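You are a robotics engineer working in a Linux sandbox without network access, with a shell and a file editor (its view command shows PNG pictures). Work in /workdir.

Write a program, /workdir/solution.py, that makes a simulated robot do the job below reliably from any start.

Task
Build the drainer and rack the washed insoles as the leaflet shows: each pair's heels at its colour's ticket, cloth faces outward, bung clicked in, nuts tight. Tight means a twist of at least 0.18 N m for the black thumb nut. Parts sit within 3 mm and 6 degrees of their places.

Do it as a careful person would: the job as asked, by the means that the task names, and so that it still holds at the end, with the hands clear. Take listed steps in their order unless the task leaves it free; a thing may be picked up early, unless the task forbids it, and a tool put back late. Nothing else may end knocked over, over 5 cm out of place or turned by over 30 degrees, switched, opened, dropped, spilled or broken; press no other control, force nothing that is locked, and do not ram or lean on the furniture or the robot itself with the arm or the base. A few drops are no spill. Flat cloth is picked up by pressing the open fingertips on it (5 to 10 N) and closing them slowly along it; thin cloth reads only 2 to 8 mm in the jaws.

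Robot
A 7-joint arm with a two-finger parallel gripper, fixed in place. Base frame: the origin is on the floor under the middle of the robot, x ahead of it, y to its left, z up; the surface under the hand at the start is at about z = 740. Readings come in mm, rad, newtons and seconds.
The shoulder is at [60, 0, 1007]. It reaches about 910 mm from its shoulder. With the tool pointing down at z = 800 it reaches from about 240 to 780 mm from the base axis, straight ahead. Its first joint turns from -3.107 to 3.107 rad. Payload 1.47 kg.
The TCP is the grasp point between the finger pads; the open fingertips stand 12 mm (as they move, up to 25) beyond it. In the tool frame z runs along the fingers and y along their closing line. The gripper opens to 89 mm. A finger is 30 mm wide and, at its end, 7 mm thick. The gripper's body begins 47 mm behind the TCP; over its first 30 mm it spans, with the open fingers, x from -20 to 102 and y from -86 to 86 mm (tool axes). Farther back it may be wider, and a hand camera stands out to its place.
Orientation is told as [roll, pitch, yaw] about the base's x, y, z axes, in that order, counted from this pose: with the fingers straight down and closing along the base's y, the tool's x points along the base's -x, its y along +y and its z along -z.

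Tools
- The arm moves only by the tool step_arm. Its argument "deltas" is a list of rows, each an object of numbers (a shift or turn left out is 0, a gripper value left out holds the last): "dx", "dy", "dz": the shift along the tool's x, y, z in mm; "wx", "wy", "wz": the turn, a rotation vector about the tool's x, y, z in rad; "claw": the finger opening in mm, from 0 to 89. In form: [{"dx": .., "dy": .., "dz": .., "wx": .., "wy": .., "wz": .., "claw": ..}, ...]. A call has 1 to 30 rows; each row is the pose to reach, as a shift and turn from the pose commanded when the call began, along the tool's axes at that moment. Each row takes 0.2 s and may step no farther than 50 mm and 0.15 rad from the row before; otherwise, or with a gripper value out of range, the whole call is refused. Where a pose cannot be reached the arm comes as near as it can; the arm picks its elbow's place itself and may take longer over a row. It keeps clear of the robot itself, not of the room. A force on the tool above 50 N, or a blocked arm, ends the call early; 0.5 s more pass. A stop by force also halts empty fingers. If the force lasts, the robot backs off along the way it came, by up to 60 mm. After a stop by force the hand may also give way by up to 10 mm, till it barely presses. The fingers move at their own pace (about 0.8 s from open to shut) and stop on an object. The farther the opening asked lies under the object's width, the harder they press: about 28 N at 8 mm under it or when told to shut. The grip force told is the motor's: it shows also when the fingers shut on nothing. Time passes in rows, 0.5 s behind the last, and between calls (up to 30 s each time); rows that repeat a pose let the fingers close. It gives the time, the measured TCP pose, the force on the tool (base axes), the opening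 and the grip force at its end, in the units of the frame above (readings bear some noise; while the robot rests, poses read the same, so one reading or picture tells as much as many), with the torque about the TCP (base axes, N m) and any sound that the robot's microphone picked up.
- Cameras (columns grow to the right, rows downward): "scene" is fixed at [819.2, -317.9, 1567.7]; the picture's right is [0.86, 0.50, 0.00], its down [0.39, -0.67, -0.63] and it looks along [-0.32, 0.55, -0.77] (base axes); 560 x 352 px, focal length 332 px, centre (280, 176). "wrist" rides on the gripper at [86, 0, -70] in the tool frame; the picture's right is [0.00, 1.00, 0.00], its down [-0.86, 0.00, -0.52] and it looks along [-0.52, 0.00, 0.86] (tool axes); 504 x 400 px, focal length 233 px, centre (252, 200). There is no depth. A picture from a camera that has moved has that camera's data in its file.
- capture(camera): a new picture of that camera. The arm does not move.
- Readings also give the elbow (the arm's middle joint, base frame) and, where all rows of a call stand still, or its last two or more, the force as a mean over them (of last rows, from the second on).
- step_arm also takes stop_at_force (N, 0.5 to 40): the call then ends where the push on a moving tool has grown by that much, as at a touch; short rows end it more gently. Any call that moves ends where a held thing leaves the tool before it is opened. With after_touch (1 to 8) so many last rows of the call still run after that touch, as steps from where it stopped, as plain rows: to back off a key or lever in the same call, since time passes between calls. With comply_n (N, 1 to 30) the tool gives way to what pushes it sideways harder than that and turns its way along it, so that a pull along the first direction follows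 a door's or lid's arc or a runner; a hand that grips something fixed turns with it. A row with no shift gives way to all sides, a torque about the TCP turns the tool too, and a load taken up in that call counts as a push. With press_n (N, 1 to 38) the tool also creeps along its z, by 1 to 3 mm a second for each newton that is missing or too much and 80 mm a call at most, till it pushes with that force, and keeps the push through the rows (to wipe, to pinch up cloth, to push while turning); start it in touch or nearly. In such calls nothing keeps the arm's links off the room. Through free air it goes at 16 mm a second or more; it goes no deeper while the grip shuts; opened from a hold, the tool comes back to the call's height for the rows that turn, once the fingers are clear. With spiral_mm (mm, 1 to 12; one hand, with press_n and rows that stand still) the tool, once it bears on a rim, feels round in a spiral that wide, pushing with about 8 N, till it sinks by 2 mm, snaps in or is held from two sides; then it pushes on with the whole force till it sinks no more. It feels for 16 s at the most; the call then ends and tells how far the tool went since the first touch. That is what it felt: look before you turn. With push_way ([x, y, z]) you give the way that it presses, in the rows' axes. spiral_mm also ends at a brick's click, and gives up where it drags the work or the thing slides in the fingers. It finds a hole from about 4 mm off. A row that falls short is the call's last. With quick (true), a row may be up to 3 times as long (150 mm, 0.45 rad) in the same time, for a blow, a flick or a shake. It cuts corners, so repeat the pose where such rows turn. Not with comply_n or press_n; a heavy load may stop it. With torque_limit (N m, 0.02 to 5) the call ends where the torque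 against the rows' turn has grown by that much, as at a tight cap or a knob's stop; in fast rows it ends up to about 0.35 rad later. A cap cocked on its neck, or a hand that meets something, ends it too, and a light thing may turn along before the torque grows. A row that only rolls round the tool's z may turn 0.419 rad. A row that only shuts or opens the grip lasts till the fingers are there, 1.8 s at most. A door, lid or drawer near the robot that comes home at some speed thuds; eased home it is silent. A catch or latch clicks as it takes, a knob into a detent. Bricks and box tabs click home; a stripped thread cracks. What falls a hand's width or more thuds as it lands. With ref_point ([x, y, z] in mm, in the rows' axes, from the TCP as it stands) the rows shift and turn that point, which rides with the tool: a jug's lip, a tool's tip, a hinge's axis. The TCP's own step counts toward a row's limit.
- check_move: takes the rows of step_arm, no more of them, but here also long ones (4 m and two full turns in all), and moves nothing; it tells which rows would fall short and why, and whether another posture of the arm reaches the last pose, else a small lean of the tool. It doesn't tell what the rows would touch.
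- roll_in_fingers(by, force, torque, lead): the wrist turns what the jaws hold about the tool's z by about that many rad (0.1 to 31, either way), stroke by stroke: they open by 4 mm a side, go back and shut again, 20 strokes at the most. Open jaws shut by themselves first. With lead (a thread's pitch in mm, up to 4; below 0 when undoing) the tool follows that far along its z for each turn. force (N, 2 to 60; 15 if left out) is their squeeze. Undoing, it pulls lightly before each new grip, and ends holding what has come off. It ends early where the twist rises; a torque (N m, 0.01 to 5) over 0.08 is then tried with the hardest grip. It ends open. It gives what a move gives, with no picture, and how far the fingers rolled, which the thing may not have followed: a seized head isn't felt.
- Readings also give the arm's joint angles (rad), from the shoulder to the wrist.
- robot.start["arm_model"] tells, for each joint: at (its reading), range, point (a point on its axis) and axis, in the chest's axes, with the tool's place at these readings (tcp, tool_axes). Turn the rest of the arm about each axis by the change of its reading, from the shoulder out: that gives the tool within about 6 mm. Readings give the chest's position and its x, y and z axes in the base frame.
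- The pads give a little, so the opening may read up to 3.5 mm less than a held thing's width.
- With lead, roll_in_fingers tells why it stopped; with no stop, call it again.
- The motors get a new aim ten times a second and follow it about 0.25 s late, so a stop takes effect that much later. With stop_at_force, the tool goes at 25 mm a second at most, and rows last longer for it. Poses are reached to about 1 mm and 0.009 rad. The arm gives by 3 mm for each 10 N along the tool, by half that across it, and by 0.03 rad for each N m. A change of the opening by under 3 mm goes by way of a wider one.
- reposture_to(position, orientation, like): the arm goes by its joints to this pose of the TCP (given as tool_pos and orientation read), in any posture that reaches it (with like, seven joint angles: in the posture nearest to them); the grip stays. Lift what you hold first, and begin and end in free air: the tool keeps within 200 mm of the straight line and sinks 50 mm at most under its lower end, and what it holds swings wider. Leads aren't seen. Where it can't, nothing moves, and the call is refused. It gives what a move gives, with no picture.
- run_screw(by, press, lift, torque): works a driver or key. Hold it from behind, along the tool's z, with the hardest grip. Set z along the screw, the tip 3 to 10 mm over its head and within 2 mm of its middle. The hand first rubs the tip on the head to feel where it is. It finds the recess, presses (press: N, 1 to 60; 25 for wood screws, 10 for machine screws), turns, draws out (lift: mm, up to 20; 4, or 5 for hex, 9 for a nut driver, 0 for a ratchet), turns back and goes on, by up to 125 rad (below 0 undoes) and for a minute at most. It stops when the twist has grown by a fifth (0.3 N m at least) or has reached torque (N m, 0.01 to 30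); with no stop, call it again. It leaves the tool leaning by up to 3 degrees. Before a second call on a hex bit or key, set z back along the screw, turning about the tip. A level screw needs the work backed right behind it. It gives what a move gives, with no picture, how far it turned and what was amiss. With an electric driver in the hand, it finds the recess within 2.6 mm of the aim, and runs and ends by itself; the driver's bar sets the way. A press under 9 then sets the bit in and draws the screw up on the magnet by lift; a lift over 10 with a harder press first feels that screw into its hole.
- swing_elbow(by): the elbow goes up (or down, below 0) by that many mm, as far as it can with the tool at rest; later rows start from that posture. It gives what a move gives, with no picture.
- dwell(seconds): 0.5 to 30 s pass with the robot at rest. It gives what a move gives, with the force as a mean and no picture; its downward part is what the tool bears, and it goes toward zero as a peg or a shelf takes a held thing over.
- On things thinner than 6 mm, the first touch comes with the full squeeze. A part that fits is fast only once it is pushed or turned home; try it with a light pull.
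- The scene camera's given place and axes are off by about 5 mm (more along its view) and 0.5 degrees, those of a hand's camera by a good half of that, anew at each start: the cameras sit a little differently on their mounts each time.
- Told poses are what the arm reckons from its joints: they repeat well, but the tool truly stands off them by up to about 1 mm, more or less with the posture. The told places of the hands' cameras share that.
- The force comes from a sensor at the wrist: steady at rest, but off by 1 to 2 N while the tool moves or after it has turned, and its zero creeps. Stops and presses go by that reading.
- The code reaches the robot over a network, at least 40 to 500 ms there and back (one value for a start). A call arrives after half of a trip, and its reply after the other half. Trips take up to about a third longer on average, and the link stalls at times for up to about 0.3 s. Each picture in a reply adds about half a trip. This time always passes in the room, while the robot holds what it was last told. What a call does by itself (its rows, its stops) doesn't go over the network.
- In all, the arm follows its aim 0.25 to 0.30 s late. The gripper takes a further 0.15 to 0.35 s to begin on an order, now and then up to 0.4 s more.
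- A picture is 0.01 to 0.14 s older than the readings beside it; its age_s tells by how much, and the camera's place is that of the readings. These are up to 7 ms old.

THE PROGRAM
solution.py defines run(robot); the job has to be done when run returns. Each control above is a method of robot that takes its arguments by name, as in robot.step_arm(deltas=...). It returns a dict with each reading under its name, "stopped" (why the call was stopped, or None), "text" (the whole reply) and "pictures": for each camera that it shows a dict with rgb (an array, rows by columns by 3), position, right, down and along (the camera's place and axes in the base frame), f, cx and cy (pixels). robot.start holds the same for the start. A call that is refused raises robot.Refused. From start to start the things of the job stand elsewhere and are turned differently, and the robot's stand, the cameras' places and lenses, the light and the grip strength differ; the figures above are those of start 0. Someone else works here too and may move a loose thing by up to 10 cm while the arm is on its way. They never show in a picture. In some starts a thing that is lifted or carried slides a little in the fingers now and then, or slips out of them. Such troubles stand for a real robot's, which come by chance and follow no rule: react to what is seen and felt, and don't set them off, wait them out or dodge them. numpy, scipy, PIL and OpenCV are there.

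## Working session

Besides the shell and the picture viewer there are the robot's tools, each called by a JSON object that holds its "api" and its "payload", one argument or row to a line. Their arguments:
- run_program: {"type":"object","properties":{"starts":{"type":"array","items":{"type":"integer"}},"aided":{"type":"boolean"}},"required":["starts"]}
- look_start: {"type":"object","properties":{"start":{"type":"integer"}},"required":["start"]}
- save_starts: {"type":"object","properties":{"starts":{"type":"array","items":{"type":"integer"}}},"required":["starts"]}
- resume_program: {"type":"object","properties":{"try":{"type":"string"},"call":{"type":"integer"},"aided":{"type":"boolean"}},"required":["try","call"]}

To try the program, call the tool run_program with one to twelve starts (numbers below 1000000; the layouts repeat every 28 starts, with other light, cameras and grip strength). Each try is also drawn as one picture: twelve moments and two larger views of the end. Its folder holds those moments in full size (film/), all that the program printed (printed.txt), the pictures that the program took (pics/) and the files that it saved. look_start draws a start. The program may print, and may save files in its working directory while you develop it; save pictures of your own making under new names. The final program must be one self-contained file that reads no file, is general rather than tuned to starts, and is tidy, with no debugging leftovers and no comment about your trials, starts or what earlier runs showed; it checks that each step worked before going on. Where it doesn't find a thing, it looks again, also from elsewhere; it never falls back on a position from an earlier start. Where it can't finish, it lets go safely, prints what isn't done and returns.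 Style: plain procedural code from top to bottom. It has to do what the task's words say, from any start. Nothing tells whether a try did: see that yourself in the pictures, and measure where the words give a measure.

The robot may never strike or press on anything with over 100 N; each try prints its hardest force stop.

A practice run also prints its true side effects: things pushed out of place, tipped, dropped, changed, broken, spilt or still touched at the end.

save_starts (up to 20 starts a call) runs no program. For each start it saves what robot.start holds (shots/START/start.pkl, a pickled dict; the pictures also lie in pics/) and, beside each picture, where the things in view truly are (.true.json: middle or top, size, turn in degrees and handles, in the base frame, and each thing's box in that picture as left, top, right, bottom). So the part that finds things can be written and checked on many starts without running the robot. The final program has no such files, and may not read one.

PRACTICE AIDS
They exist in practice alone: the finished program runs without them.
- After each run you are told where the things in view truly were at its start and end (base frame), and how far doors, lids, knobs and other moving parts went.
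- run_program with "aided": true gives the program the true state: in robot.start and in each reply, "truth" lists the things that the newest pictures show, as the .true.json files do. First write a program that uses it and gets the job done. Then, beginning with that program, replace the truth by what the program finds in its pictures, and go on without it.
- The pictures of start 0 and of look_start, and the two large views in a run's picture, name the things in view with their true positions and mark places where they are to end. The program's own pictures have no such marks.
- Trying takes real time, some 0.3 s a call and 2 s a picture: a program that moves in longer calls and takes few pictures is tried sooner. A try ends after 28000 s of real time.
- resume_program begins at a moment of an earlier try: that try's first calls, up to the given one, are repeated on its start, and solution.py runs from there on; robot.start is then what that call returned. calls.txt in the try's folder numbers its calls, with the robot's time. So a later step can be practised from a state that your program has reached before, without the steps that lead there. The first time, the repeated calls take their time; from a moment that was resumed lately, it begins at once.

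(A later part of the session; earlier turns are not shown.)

{"api": "run_program", "payload": {
  "starts": [500,501,502,503,504,505,506,507,508,509,510,511],
  "aided": false
}}

```text
start 500: the program ran to its end; ended at 3133 s after 1677 calls; force stops 0; side effects: none; picture: runs/040_start500/film.png
truly, at the start (base frame, mm): drainer pan middle [521.0, 400.0, 824.0], turned 44.0 degrees; slotted comb middle [639.0, 250.0, 764.0], turned 48.0 degrees; slotted comb middle [678.0, 192.0, 764.0], turned 54.0 degrees; washed grey insole middle [243.0, 534.0, 792.0], turned -57.0 degrees; washed grey insole middle [198.0, 605.0, 792.0], turned -57.0 degrees; grey ticket middle [569.0, 25.0, 764.0], turned -47.0 degrees; washed blue insole middle [273.0, 487.0, 791.0], turned -57.0 degrees; washed blue insole middle [168.0, 653.0, 791.0], turned -57.0 degrees; blue ticket middle [508.0, 90.0, 764.0], turned -47.0 degrees; washed orange insole middle [213.0, 582.0, 789.0], turned -57.0 degrees; washed orange insole middle [258.0, 511.0, 789.0], turned -57.0 degrees; orange ticket middle [599.0, -7.0, 764.0], turned -47.0 degrees; washed purple insole middle [183.0, 629.0, 788.0], turned -57.0 degrees; washed purple insole middle [228.0, 558.0, 788.0], turned -57.0 degrees; purple ticket middle [539.0, 57.0, 764.0], turned -47.0 degrees; carrying handle middle [734.0, 159.0, 746.0], turned 48.0 degrees
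truly, at the end (base frame, mm): drainer pan middle [521.0, 400.0, 824.0], turned 44.0 degrees; slotted comb middle [564.0, 356.0, 772.0], turned 44.0 degrees; slotted comb middle [480.0, 442.0, 772.0], turned 44.0 degrees; washed grey insole middle [442.0, 342.0, 806.0], turned 44.0 degrees; washed grey insole middle [467.0, 354.0, 806.0], turned 44.0 degrees; grey ticket middle [554.0, 247.0, 770.0], turned 44.0 degrees; washed blue insole middle [482.0, 380.0, 805.0], turned 44.0 degrees; washed blue insole middle [502.0, 401.0, 805.0], turned 44.0 degrees; blue ticket middle [594.0, 286.0, 770.0], turned 44.0 degrees; washed orange insole middle [522.0, 421.0, 803.0], turned 44.0 degrees; washed orange insole middle [541.0, 440.0, 803.0], turned 44.0 degrees; orange ticket middle [633.0, 324.0, 770.0], turned 44.0 degrees; washed purple insole middle [561.0, 459.0, 802.0], turned 44.0 degrees; washed purple insole middle [583.0, 478.0, 802.0], turned 44.0 degrees; purple ticket middle [674.0, 364.0, 770.0], turned 44.0 degrees; carrying handle middle [523.0, 400.0, 889.0], turned 44.0 degrees
Trouble with the white comb: it slipped out of the fingers.
Trouble with the blue ticket: it slipped out of the fingers.
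Trouble with the grey insole: it is not where it was.
Trouble with the grey insole: it is not where it was.
Trouble with the grey insole: it is not where it was.
Trouble with the grey insole: it is not where it was.
Trouble with the grey insole: it is not where it was.
Trouble with the grey insole: it is not where it was.
Trouble with the grey insole: it is not where it was.
Trouble with the grey insole: it is not where it was.
Trouble with the grey insole: it is not where it was.
Trouble with the grey insole: it is not where it was.
Trouble with the grey insole: it is not where it was.
Trouble with the grey insole: it is not where it was.
Trouble with the grey insole: it is not where it was.
Trouble with the grey insole: it is not where it was.
Trouble with the grey insole: it is not where it was.
Trouble with the grey insole: it is not where it was.
Trouble with the grey insole: it is not where it was.
Trouble with the grey insole: it is not where it was.
Trouble with the grey insole: it is not where it was.
Trouble with the grey insole: it is not where it was.
Not done: grey insole.

start 501: the program ran to its end; ended at 1815 s after 924 calls; force stops 0; side effects: none; picture: runs/040_start501/film.png
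truly, at the start (base frame, mm): drainer pan middle [359.0, 438.0, 824.0], turned -42.0 degrees; slotted comb middle [497.0, 289.0, 764.0], turned 41.0 degrees; slotted comb middle [409.0, 86.0, 764.0], turned 137.0 degrees; washed grey insole middle [162.0, 652.0, 792.0], turned -42.0 degrees; washed grey insole middle [99.0, 708.0, 792.0], turned -42.0 degrees; grey ticket middle [451.0, 108.0, 764.0], turned -45.0 degrees; washed blue insole middle [204.0, 615.0, 791.0], turned -42.0 degrees; washed blue insole middle [58.0, 745.0, 791.0], turned -42.0 degrees; blue ticket middle [389.0, 171.0, 764.0], turned -45.0 degrees; washed orange insole middle [120.0, 689.0, 789.0], turned -42.0 degrees; washed orange insole middle [183.0, 633.0, 789.0], turned -42.0 degrees; orange ticket middle [482.0, 77.0, 764.0], turned -45.0 degrees; washed purple insole middle [79.0, 727.0, 788.0], turned -42.0 degrees; washed purple insole middle [141.0, 671.0, 788.0], turned -42.0 degrees; purple ticket middle [420.0, 140.0, 764.0], turned -45.0 degrees; carrying handle middle [589.0, 278.0, 746.0], turned 52.0 degrees
truly, at the end (base frame, mm): drainer pan middle [359.0, 438.0, 824.0], turned -42.0 degrees; slotted comb middle [317.0, 393.0, 772.0], turned 138.0 degrees; slotted comb middle [398.0, 482.0, 772.0], turned -42.0 degrees; washed grey insole middle [296.0, 515.0, 806.0], turned -42.0 degrees; washed grey insole middle [317.0, 496.0, 806.0], turned -42.0 degrees; grey ticket middle [207.0, 397.0, 770.0], turned 138.0 degrees; washed blue insole middle [338.0, 477.0, 805.0], turned -42.0 degrees; washed blue insole middle [358.0, 458.0, 805.0], turned -42.0 degrees; blue ticket middle [249.0, 359.0, 770.0], turned 138.0 degrees; washed orange insole middle [378.0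, 440.0, 803.0], turned -42.0 degrees; washed orange insole middle [400.0, 420.0, 803.0], turned -42.0 degrees; orange ticket middle [290.0, 321.0, 770.0], turned 138.0 degrees; washed purple insole middle [421.0, 402.0, 802.0], turned -42.0 degrees; washed purple insole middle [440.0, 382.0, 802.0], turned -42.0 degrees; purple ticket middle [332.0, 283.0, 770.0], turned -42.0 degrees; carrying handle middle [357.0, 437.0, 889.0], turned 138.0 degrees
Trouble with the red bung: it is not where it was.
The drainer is built and the insoles are racked.

start 502: the program ran to its end; ended at 1620 s after 861 calls; force stops 0; side effects: none; picture: runs/040_start502/film.png
truly, at the start (base frame, mm): drainer pan middle [532.0, 94.0, 824.0], turned -179.0 degrees; slotted comb middle [588.0, -84.0, 764.0], turned -1.0 degrees; slotted comb middle [557.0, -122.0, 764.0], turned -2.0 degrees; washed grey insole middle [600.0, 371.0, 792.0], turned -87.0 degrees; washed grey insole middle [596.0, 455.0, 792.0], turned -87.0 degrees; grey ticket middle [366.0, -179.0, 764.0], turned -82.0 degrees; washed blue insole middle [603.0, 315.0, 791.0], turned -87.0 degrees; washed blue insole middle [593.0, 511.0, 791.0], turned -87.0 degrees; blue ticket middle [354.0, -92.0, 764.0], turned -82.0 degrees; washed orange insole middle [597.0, 427.0, 789.0], turned -87.0 degrees; washed orange insole middle [602.0, 343.0, 789.0], turned -87.0 degrees; orange ticket middle [372.0, -223.0, 764.0], turned -82.0 degrees; washed purple insole middle [594.0, 483.0, 788.0], turned -87.0 degrees; washed purple insole middle [599.0, 399.0, 788.0], turned -87.0 degrees; purple ticket middle [360.0, -136.0, 764.0], turned -82.0 degrees; carrying handle middle [586.0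, -201.0, 746.0], turned 0.0 degrees
truly, at the end (base frame, mm): drainer pan middle [532.0, 94.0, 824.0], turned -179.0 degrees; slotted comb middle [531.0, 155.0, 772.0], turned 1.0 degrees; slotted comb middle [533.0, 35.0, 772.0], turned 1.0 degrees; washed grey insole middle [630.0, 82.0, 806.0], turned -179.0 degrees; washed grey insole middle [602.0, 80.0, 806.0], turned -179.0 degrees; washed blue insole middle [574.0, 79.0, 805.0], turned -179.0 degrees; washed blue insole middle [545.0, 79.0, 805.0], turned -179.0 degrees; washed orange insole middle [517.0, 79.0, 803.0], turned -179.0 degrees; washed orange insole middle [489.0, 78.0, 803.0], turned -179.0 degrees; washed purple insole middle [462.0, 78.0, 802.0], turned -179.0 degrees; washed purple insole middle [434.0, 79.0, 802.0], turned -179.0 degrees; purple ticket middle [445.0, 225.0, 770.0], turned 1.0 degrees; carrying handle middle [532.0, 96.0, 889.0], turned 1.0 degrees; handle post middle [393.0, 93.0, 815.0], turned -74.0 degrees; handle post middle [669.0, 97.0, 815.0], turned -74.0 degrees; drain bung middle [532.0, 95.0, 760.0], turned 70.0 degrees
The drainer is built and the insoles are racked.

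start 503: the program ran to its end; ended at 1851 s after 1040 calls; force stops 0; side effects: none; picture: runs/040_start503/film.png
truly, at the start (base frame, mm): drainer pan middle [425.0, 297.0, 824.0], turned -47.0 degrees; slotted comb middle [571.0, 182.0, 764.0], turned 44.0 degrees; slotted comb middle [662.0, 166.0, 764.0], turned 46.0 degrees; washed grey insole middle [220.0, 495.0, 792.0], turned -47.0 degrees; washed grey insole middle [162.0, 557.0, 792.0], turned -47.0 degrees; grey ticket middle [570.0, -26.0, 764.0], turned -51.0 degrees; washed blue insole middle [258.0, 454.0, 791.0], turned -47.0 degrees; washed blue insole middle [124.0, 598.0, 791.0], turned -47.0 degrees; blue ticket middle [515.0, 42.0, 764.0], turned -51.0 degrees; washed orange insole middle [182.0, 536.0, 789.0], turned -47.0 degrees; washed orange insole middle [239.0, 475.0, 789.0], turned -47.0 degrees; orange ticket middle [597.0, -61.0, 764.0], turned -51.0 degrees; washed purple insole middle [143.0, 577.0, 788.0], turned -47.0 degrees; washed purple insole middle [201.0, 516.0, 788.0], turned -47.0 degrees; purple ticket middle [542.0, 8.0, 764.0], turned -51.0 degrees; carrying handle middle [716.0, 158.0, 746.0], turned 45.0 degrees
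truly, at the end (base frame, mm): drainer pan middle [424.0, 296.0, 824.0], turned -47.0 degrees; slotted comb middle [380.0, 255.0, 772.0], turned 133.0 degrees; slotted comb middle [468.0, 337.0, 772.0], turned -47.0 degrees; washed grey insole middle [368.0, 378.0, 806.0], turned -47.0 degrees; washed grey insole middle [388.0, 357.0, 806.0], turned -47.0 degrees; grey ticket middle [271.0, 266.0, 770.0], turned 133.0 degrees; washed blue insole middle [406.0, 338.0, 805.0], turned -47.0 degrees; washed blue insole middle [425.0, 317.0, 805.0], turned -47.0 degrees; blue ticket middle [310.0, 226.0, 770.0], turned -47.0 degrees; washed orange insole middle [446.0, 296.0, 803.0], turned -47.0 degrees; washed orange insole middle [464.0, 276.0, 803.0], turned -47.0 degrees; orange ticket middle [347.0, 185.0, 770.0], turned -47.0 degrees; washed purple insole middle [483.0, 256.0, 802.0], turned -47.0 degrees; washed purple insole middle [502.0, 235.0, 802.0], turned -46.0 degrees; purple ticket middle [386.0, 144.0, 770.0], turned -47.0 degrees; carrying handle middle [424.0, 296.0, 889.0], turned -47.0 degrees
Trouble with the red bung: it slipped out of the fingers.
Trouble with the blue ticket: it slipped out of the fingers.
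The drainer is built and the insoles are racked.

start 504: the program ran to its end; ended at 2133 s after 1133 calls; force stops 0; side effects: none; picture: runs/040_start504/film.png
truly, at the start (base frame, mm): drainer pan middle [506.0, 375.0, 824.0], turned 44.0 degrees; slotted comb middle [704.0, 305.0, 764.0], turned -127.0 degrees; slotted comb middle [698.0, 207.0, 764.0], turned 45.0 degrees; washed grey insole middle [217.0, 515.0, 792.0], turned -31.0 degrees; washed grey insole middle [145.0, 558.0, 792.0], turned -31.0 degrees; grey ticket middle [525.0, -5.0, 764.0], turned -46.0 degrees; washed blue insole middle [265.0, 486.0, 791.0], turned -31.0 degrees; washed blue insole middle [97.0, 587.0, 791.0], turned -31.0 degrees; blue ticket middle [463.0, 58.0, 764.0], turned -46.0 degrees; washed orange insole middle [169.0, 544.0, 789.0], turned -31.0 degrees; washed orange insole middle [241.0, 500.0, 789.0], turned -31.0 degrees; orange ticket middle [556.0, -36.0, 764.0], turned -46.0 degrees; washed purple insole middle [121.0, 573.0, 788.0], turned -31.0 degrees; washed purple insole middle [193.0, 529.0, 788.0], turned -31.0 degrees; purple ticket middle [494.0, 27.0, 764.0], turned -46.0 degrees; carrying handle middle [692.0, 131.0, 746.0], turned 46.0 degrees
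truly, at the end (base frame, mm): drainer pan middle [506.0, 375.0, 824.0], turned 44.0 degrees; slotted comb middle [549.0, 332.0, 772.0], turned -136.0 degrees; slotted comb middle [465.0, 418.0, 772.0], turned 44.0 degrees; washed grey insole middle [425.0, 317.0, 806.0], turned 44.0 degrees; washed grey insole middle [446.0, 336.0, 806.0], turned 44.0 degrees; grey ticket middle [538.0, 222.0, 770.0], turned 44.0 degrees; washed blue insole middle [466.0, 356.0, 805.0], turned 45.0 degrees; washed blue insole middle [486.0, 377.0, 805.0], turned 45.0 degrees; blue ticket middle [578.0, 260.0, 770.0], turned 44.0 degrees; washed orange insole middle [506.0, 395.0, 803.0], turned 44.0 degrees; washed orange insole middle [526.0, 415.0, 803.0], turned 45.0 degrees; orange ticket middle [618.0, 300.0, 770.0], turned 44.0 degrees; washed purple insole middle [546.0, 434.0, 802.0], turned 44.0 degrees; washed purple insole middle [566.0, 454.0, 802.0], turned 45.0 degrees; purple ticket middle [659.0, 339.0, 770.0], turned 44.0 degrees; carrying handle middle [508.0, 374.0, 889.0], turned 44.0 degrees
Trouble with the red bung: it slipped out of the fingers.
Trouble with the red bung: a move fell short.
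Trouble with the red bung: a move fell short.
Trouble with the red bung: the fingers met something.
The drainer is built and the insoles are racked.

start 505: the program ran to its end; ended at 1533 s after 906 calls; force stops 0; side effects: none; picture: runs/040_start505/film.png
truly, at the start (base frame, mm): drainer pan middle [483.0, -4.0, 824.0], turned -90.0 degrees; slotted comb middle [512.0, -204.0, 764.0], turned 4.0 degrees; slotted comb middle [509.0, -270.0, 764.0], turned 14.0 degrees; washed grey insole middle [524.0, 273.0, 792.0], turned -86.0 degrees; washed grey insole middle [518.0, 357.0, 792.0], turned -86.0 degrees; grey ticket middle [316.0, -311.0, 764.0], turned -90.0 degrees; washed blue insole middle [527.0, 217.0, 791.0], turned -86.0 degrees; washed blue insole middle [515.0, 413.0, 791.0], turned -86.0 degrees; blue ticket middle [316.0, -223.0, 764.0], turned -90.0 degrees; washed orange insole middle [520.0, 329.0, 789.0], turned -86.0 degrees; washed orange insole middle [525.0, 245.0, 789.0], turned -86.0 degrees; orange ticket middle [317.0, -355.0, 764.0], turned -90.0 degrees; washed purple insole middle [516.0, 385.0, 788.0], turned -86.0 degrees; washed purple insole middle [522.0, 301.0, 788.0], turned -86.0 degrees; purple ticket middle [316.0, -267.0, 764.0], turned -90.0 degrees; carrying handle middle [676.0, -412.0, 746.0], turned -93.0 degrees
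truly, at the end (base frame, mm): drainer pan middle [483.0, -4.0, 824.0], turned -90.0 degrees; slotted comb middle [542.0, -4.0, 772.0], turned -89.0 degrees; slotted comb middle [422.0, -5.0, 772.0], turned -89.0 degrees; washed grey insole middle [497.0, 94.0, 806.0], turned -90.0 degrees; washed grey insole middle [497.0, 66.0, 806.0], turned -90.0 degrees; grey ticket middle [350.0, 78.0, 770.0], turned 90.0 degrees; washed blue insole middle [498.0, 38.0, 805.0], turned -89.0 degrees; washed blue insole middle [497.0, 10.0, 805.0], turned -90.0 degrees; blue ticket middle [350.0, 22.0, 770.0], turned 90.0 degrees; washed orange insole middle [497.0, -18.0, 803.0], turned -90.0 degrees; washed orange insole middle [498.0, -46.0, 803.0], turned -89.0 degrees; orange ticket middle [351.0, -33.0, 770.0], turned -90.0 degrees; washed purple insole middle [498.0, -74.0, 802.0], turned -89.0 degrees; washed purple insole middle [498.0, -102.0, 802.0], turned -89.0 degrees; purple ticket middle [351.0, -89.0, 770.0], turned -90.0 degrees; carrying handle middle [481.0, -5.0, 889.0], turned 90.0 degrees
The drainer is built and the insoles are racked.

start 506: the program ran to its end; ended at 1845 s after 849 calls; force stops 0; side effects: none; picture: runs/040_start506/film.png
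truly, at the start (base frame, mm): drainer pan middle [264.0, 413.0, 824.0], turned -45.0 degrees; slotted comb middle [434.0, 303.0, 764.0], turned 51.0 degrees; slotted comb middle [496.0, 242.0, 764.0], turned 58.0 degrees; washed grey insole middle [76.0, 661.0, 792.0], turned -29.0 degrees; washed grey insole middle [3.0, 702.0, 792.0], turned -29.0 degrees; grey ticket middle [409.0, 92.0, 764.0], turned -47.0 degrees; washed blue insole middle [125.0, 633.0, 791.0], turned -29.0 degrees; washed blue insole middle [-46.0, 729.0, 791.0], turned -29.0 degrees; blue ticket middle [349.0, 156.0, 764.0], turned -47.0 degrees; washed orange insole middle [27.0, 688.0, 789.0], turned -29.0 degrees; washed orange insole middle [101.0, 647.0, 789.0], turned -29.0 degrees; orange ticket middle [439.0, 60.0, 764.0], turned -47.0 degrees; washed purple insole middle [-21.0, 715.0, 788.0], turned -29.0 degrees; washed purple insole middle [52.0, 674.0, 788.0], turned -29.0 degrees; purple ticket middle [379.0, 124.0, 764.0], turned -47.0 degrees; carrying handle middle [609.0, 436.0, 746.0], turned -41.0 degrees
truly, at the end (base frame, mm): drainer pan middle [264.0, 413.0, 824.0], turned -45.0 degrees; slotted comb middle [306.0, 455.0, 772.0], turned 135.0 degrees; slotted comb middle [221.0, 371.0, 772.0], turned 135.0 degrees; washed grey insole middle [205.0, 493.0, 806.0], turned -45.0 degrees; washed grey insole middle [225.0, 474.0, 806.0], turned -45.0 degrees; grey ticket middle [110.0, 380.0, 770.0], turned 135.0 degrees; washed blue insole middle [245.0, 454.0, 805.0], turned -45.0 degrees; washed blue insole middle [265.0, 434.0, 805.0], turned -45.0 degrees; blue ticket middle [150.0, 341.0, 770.0], turned 135.0 degrees; washed orange insole middle [284.0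, 414.0, 803.0], turned -45.0 degrees; washed orange insole middle [304.0, 394.0, 803.0], turned -45.0 degrees; orange ticket middle [190.0, 301.0, 770.0], turned 135.0 degrees; washed purple insole middle [324.0, 374.0, 802.0], turned -45.0 degrees; washed purple insole middle [343.0, 355.0, 802.0], turned -45.0 degrees; purple ticket middle [229.0, 260.0, 770.0], turned 135.0 degrees; carrying handle middle [264.0, 412.0, 889.0], turned 135.0 degrees
The drainer is built and the insoles are racked.

start 507: the program ran to its end; ended at 1622 s after 878 calls; force stops 0; side effects: none; picture: runs/040_start507/film.png
truly, at the start (base frame, mm): drainer pan middle [410.0, 291.0, 824.0], turned -44.0 degrees; slotted comb middle [617.0, 181.0, 764.0], turned 48.0 degrees; slotted comb middle [646.0, 151.0, 764.0], turned 45.0 degrees; washed grey insole middle [289.0, 561.0, 792.0], turned -35.0 degrees; washed grey insole middle [220.0, 609.0, 792.0], turned -35.0 degrees; grey ticket middle [533.0, 11.0, 764.0], turned -45.0 degrees; washed blue insole middle [334.0, 528.0, 791.0], turned -35.0 degrees; washed blue insole middle [174.0, 641.0, 791.0], turned -35.0 degrees; blue ticket middle [470.0, 73.0, 764.0], turned -45.0 degrees; washed orange insole middle [243.0, 593.0, 789.0], turned -35.0 degrees; washed orange insole middle [312.0, 545.0, 789.0], turned -35.0 degrees; orange ticket middle [564.0, -20.0, 764.0], turned -45.0 degrees; washed purple insole middle [197.0, 625.0, 788.0], turned -35.0 degrees; washed purple insole middle [266.0, 577.0, 788.0], turned -35.0 degrees; purple ticket middle [501.0, 42.0, 764.0], turned -45.0 degrees; carrying handle middle [770.0, 275.0, 746.0], turned -43.0 degrees
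truly, at the end (base frame, mm): drainer pan middle [410.0, 290.0, 824.0], turned -44.0 degrees; slotted comb middle [367.0, 247.0, 772.0], turned -44.0 degrees; slotted comb middle [451.0, 333.0, 772.0], turned -44.0 degrees; washed grey insole middle [350.0, 369.0, 806.0], turned -44.0 degrees; washed grey insole middle [370.0, 349.0, 806.0], turned -44.0 degrees; grey ticket middle [257.0, 254.0, 770.0], turned 136.0 degrees; washed blue insole middle [390.0, 330.0, 805.0], turned -44.0 degrees; washed blue insole middle [410.0, 311.0, 805.0], turned -44.0 degrees; blue ticket middle [298.0, 215.0, 770.0], turned -44.0 degrees; washed orange insole middle [430.0, 291.0, 803.0], turned -44.0 degrees; washed orange insole middle [450.0, 271.0, 803.0], turned -44.0 degrees; orange ticket middle [338.0, 176.0, 770.0], turned -44.0 degrees; washed purple insole middle [470.0, 252.0, 802.0], turned -44.0 degrees; washed purple insole middle [490.0, 232.0, 802.0], turned -44.0 degrees; purple ticket middle [378.0, 137.0, 770.0], turned -44.0 degrees; carrying handle middle [408.0, 289.0, 889.0], turned 136.0 degrees
The drainer is built and the insoles are racked.

start 508: the program ran to its end; ended at 1540 s after 858 calls; force stops 0; side effects: none; picture: runs/040_start508/film.png
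truly, at the start (base frame, mm): drainer pan middle [371.0, 318.0, 824.0], turned -44.0 degrees; slotted comb middle [561.0, 229.0, 764.0], turned 45.0 degrees; slotted comb middle [554.0, 440.0, 764.0], turned 111.0 degrees; washed grey insole middle [174.0, 554.0, 792.0], turned -48.0 degrees; washed grey insole middle [117.0, 616.0, 792.0], turned -48.0 degrees; grey ticket middle [507.0, -1.0, 764.0], turned -44.0 degrees; washed blue insole middle [212.0, 513.0, 791.0], turned -48.0 degrees; washed blue insole middle [79.0, 658.0, 791.0], turned -48.0 degrees; blue ticket middle [444.0, 60.0, 764.0], turned -44.0 degrees; washed orange insole middle [136.0, 596.0, 789.0], turned -48.0 degrees; washed orange insole middle [193.0, 534.0, 789.0], turned -48.0 degrees; orange ticket middle [539.0, -32.0, 764.0], turned -44.0 degrees; washed purple insole middle [98.0, 637.0, 788.0], turned -48.0 degrees; washed purple insole middle [155.0, 575.0, 788.0], turned -48.0 degrees; purple ticket middle [476.0, 29.0, 764.0], turned -44.0 degrees; carrying handle middle [654.0, 200.0, 746.0], turned 33.0 degrees
truly, at the end (base frame, mm): drainer pan middle [370.0, 317.0, 824.0], turned -44.0 degrees; slotted comb middle [412.0, 360.0, 772.0], turned 136.0 degrees; slotted comb middle [328.0, 274.0, 772.0], turned -44.0 degrees; washed grey insole middle [311.0, 396.0, 806.0], turned -44.0 degrees; washed grey insole middle [330.0, 377.0, 806.0], turned -44.0 degrees; grey ticket middle [218.0, 281.0, 770.0], turned 136.0 degrees; washed blue insole middle [351.0, 358.0, 805.0], turned -44.0 degrees; washed blue insole middle [370.0, 338.0, 805.0], turned -44.0 degrees; blue ticket middle [258.0, 242.0, 770.0], turned 136.0 degrees; washed orange insole middle [390.0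, 318.0, 803.0], turned -44.0 degrees; washed orange insole middle [410.0, 299.0, 803.0], turned -44.0 degrees; orange ticket middle [298.0, 204.0, 770.0], turned -44.0 degrees; washed purple insole middle [431.0, 279.0, 802.0], turned -44.0 degrees; washed purple insole middle [450.0, 259.0, 802.0], turned -44.0 degrees; purple ticket middle [338.0, 164.0, 770.0], turned -44.0 degrees; carrying handle middle [370.0, 316.0, 889.0], turned -44.0 degrees
The drainer is built and the insoles are racked.

start 509: the program ran to its end; ended at 4047 s after 1799 calls; force stops 0; side effects: none; picture: runs/040_start509/film.png
truly, at the start (base frame, mm): drainer pan middle [411.0, 350.0, 824.0], turned -45.0 degrees; slotted comb middle [602.0, 256.0, 764.0], turned 49.0 degrees; slotted comb middle [641.0, 221.0, 764.0], turned 42.0 degrees; washed grey insole middle [180.0, 524.0, 792.0], turned -59.0 degrees; washed grey insole middle [137.0, 595.0, 792.0], turned -59.0 degrees; grey ticket middle [500.0, 43.0, 764.0], turned -57.0 degrees; washed blue insole middle [210.0, 476.0, 791.0], turned -59.0 degrees; washed blue insole middle [107.0, 643.0, 791.0], turned -59.0 degrees; blue ticket middle [452.0, 117.0, 764.0], turned -57.0 degrees; washed orange insole middle [151.0, 571.0, 789.0], turned -59.0 degrees; washed orange insole middle [195.0, 500.0, 789.0], turned -59.0 degrees; orange ticket middle [524.0, 6.0, 764.0], turned -57.0 degrees; washed purple insole middle [122.0, 619.0, 788.0], turned -59.0 degrees; washed purple insole middle [166.0, 547.0, 788.0], turned -59.0 degrees; purple ticket middle [476.0, 80.0, 764.0], turned -57.0 degrees; carrying handle middle [725.0, 242.0, 746.0], turned 44.0 degrees
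truly, at the end (base frame, mm): drainer pan middle [410.0, 349.0, 824.0], turned -45.0 degrees; slotted comb middle [367.0, 304.0, 772.0], turned -45.0 degrees; slotted comb middle [452.0, 390.0, 772.0], turned -45.0 degrees; washed grey insole middle [350.0, 427.0, 806.0], turned -45.0 degrees; washed grey insole middle [370.0, 407.0, 806.0], turned -45.0 degrees; grey ticket middle [257.0, 314.0, 770.0], turned 135.0 degrees; washed blue insole middle [390.0, 388.0, 805.0], turned -44.0 degrees; washed blue insole middle [410.0, 368.0, 805.0], turned -44.0 degrees; blue ticket middle [298.0, 274.0, 770.0], turned 136.0 degrees; washed orange insole middle [430.0, 348.0, 803.0], turned -44.0 degrees; washed orange insole middle [451.0, 328.0, 803.0], turned -45.0 degrees; orange ticket middle [337.0, 235.0, 770.0], turned -45.0 degrees; washed purple insole middle [470.0, 310.0, 802.0], turned -45.0 degrees; washed purple insole middle [490.0, 290.0, 802.0], turned -44.0 degrees; purple ticket middle [378.0, 195.0, 770.0], turned -45.0 degrees; carrying handle middle [409.0, 348.0, 889.0], turned -45.0 degrees
Trouble with the white comb: it slipped out of the fingers.
Trouble with the white comb: it slipped out of the fingers.
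Trouble with the white comb: it slipped out of the fingers.
Trouble with the white comb: it slipped out of the fingers.
Trouble with the white comb: it slipped out of the fingers.
Trouble with the white comb: the fingers met something.
Trouble with the white comb: the fingers met something.
Trouble with the white comb: the fingers met something.
Trouble with the white comb: the fingers met something.
Trouble with the white comb: the fingers met something.
Trouble with the white comb: a move was stopped.
Trouble with the white comb: it slipped out of the fingers.
Trouble with the blue ticket: it slipped out of the fingers.
Trouble with the purple insole: it slipped out of the fingers.
Trouble with the black nut: it is not where it was.
Trouble with the black nut: it slipped out of the fingers.
Trouble with the black nut: it turns without getting tight, so it will be tried the other way up.
The drainer is built and the insoles are racked.

start 510: the program ran to its end; ended at 2146 s after 1249 calls; force stops 0; side effects: none; picture: runs/040_start510/film.png
truly, at the start (base frame, mm): drainer pan middle [484.0, -44.0, 824.0], turned 179.0 degrees; slotted comb middle [254.0, -67.0, 764.0], turned 91.0 degrees; slotted comb middle [706.0, -494.0, 764.0], turned 11.0 degrees; washed grey insole middle [457.0, 270.0, 792.0], turned -72.0 degrees; washed grey insole middle [432.0, 350.0, 792.0], turned -72.0 degrees; grey ticket middle [317.0, -335.0, 764.0], turned -85.0 degrees; washed blue insole middle [474.0, 217.0, 791.0], turned -72.0 degrees; washed blue insole middle [415.0, 404.0, 791.0], turned -72.0 degrees; blue ticket middle [309.0, -247.0, 764.0], turned -85.0 degrees; washed orange insole middle [440.0, 324.0, 789.0], turned -72.0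 degrees; washed orange insole middle [466.0, 244.0, 789.0], turned -72.0 degrees; orange ticket middle [322.0, -379.0, 764.0], turned -85.0 degrees; washed purple insole middle [423.0, 377.0, 788.0], turned -72.0 degrees; washed purple insole middle [449.0, 297.0, 788.0], turned -72.0 degrees; purple ticket middle [313.0, -291.0, 764.0], turned -85.0 degrees; carrying handle middle [585.0, -287.0, 746.0], turned -4.0 degrees
truly, at the end (base frame, mm): drainer pan middle [484.0, -44.0, 824.0], turned 179.0 degrees; slotted comb middle [483.0, -104.0, 772.0], turned 179.0 degrees; slotted comb middle [485.0, 17.0, 772.0], turned -1.0 degrees; washed grey insole middle [582.0, -60.0, 806.0], turned 179.0 degrees; washed grey insole middle [554.0, -60.0, 806.0], turned 179.0 degrees; grey ticket middle [571.0, 85.0, 770.0], turned -1.0 degrees; washed blue insole middle [527.0, -59.0, 805.0], turned 179.0 degrees; washed blue insole middle [498.0, -59.0, 805.0], turned 179.0 degrees; blue ticket middle [515.0, 87.0, 770.0], turned -1.0 degrees; washed orange insole middle [470.0, -58.0, 803.0], turned 179.0 degrees; washed orange insole middle [441.0, -57.0, 803.0], turned 179.0 degrees; orange ticket middle [460.0, 89.0, 770.0], turned -1.0 degrees; washed purple insole middle [414.0, -57.0, 802.0], turned 179.0 degrees; washed purple insole middle [386.0, -55.0, 802.0], turned 179.0 degrees; purple ticket middle [404.0, 90.0, 770.0], turned -1.0 degrees; carrying handle middle [484.0, -43.0, 889.0], turned -2.0 degrees
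Trouble with the white comb: it did not go home.
Trouble with the white comb: it slipped out of the fingers.
Trouble with the white comb: it slipped out of the fingers.
Trouble with the white comb: the way up was stopped.
The drainer is built and the insoles are racked.

start 511: the program ran to its end; ended at 1497 s after 846 calls; force stops 0; side effects: none; picture: runs/040_start511/film.png
truly, at the start (base frame, mm): drainer pan middle [405.0, 39.0, 824.0], turned -89.0 degrees; slotted comb middle [495.0, -150.0, 764.0], turned 0.0 degrees; slotted comb middle [438.0, -197.0, 764.0], turned -3.0 degrees; washed grey insole middle [480.0, 349.0, 792.0], turned -102.0 degrees; washed grey insole middle [497.0, 431.0, 792.0], turned -102.0 degrees; grey ticket middle [276.0, -293.0, 764.0], turned -91.0 degrees; washed blue insole middle [468.0, 294.0, 791.0], turned -102.0 degrees; washed blue insole middle [509.0, 486.0, 791.0], turned -102.0 degrees; blue ticket middle [277.0, -205.0, 764.0], turned -91.0 degrees; washed orange insole middle [491.0, 404.0, 789.0], turned -102.0 degrees; washed orange insole middle [474.0, 322.0, 789.0], turned -102.0 degrees; orange ticket middle [275.0, -337.0, 764.0], turned -91.0 degrees; washed purple insole middle [503.0, 459.0, 788.0], turned -102.0 degrees; washed purple insole middle [485.0, 377.0, 788.0], turned -102.0 degrees; purple ticket middle [276.0, -249.0, 764.0], turned -91.0 degrees; carrying handle middle [490.0, -267.0, 746.0], turned 2.0 degrees
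truly, at the end (base frame, mm): drainer pan middle [405.0, 39.0, 824.0], turned -89.0 degrees; slotted comb middle [344.0, 38.0, 772.0], turned 91.0 degrees; slotted comb middle [464.0, 40.0, 772.0], turned 91.0 degrees; washed grey insole middle [418.0, 137.0, 806.0], turned -89.0 degrees; washed grey insole middle [418.0, 109.0, 806.0], turned -89.0 degrees; grey ticket middle [271.0, 120.0, 770.0], turned 91.0 degrees; washed blue insole middle [419.0, 82.0, 805.0], turned -89.0 degrees; washed blue insole middle [419.0, 54.0, 805.0], turned -89.0 degrees; blue ticket middle [272.0, 65.0, 770.0], turned 91.0 degrees; washed orange insole middle [420.0, 26.0, 803.0], turned -89.0 degrees; washed orange insole middle [421.0, -3.0, 803.0], turned -89.0 degrees; orange ticket middle [273.0, 8.0, 770.0], turned -89.0 degrees; washed purple insole middle [421.0, -31.0, 802.0], turned -89.0 degrees; washed purple insole middle [421.0, -58.0, 802.0], turned -89.0 degrees; purple ticket middle [274.0, -47.0, 770.0], turned -89.0 degrees; carrying handle middle [404.0, 40.0, 889.0], turned 91.0 degrees
The drainer is built and the insoles are racked.
```

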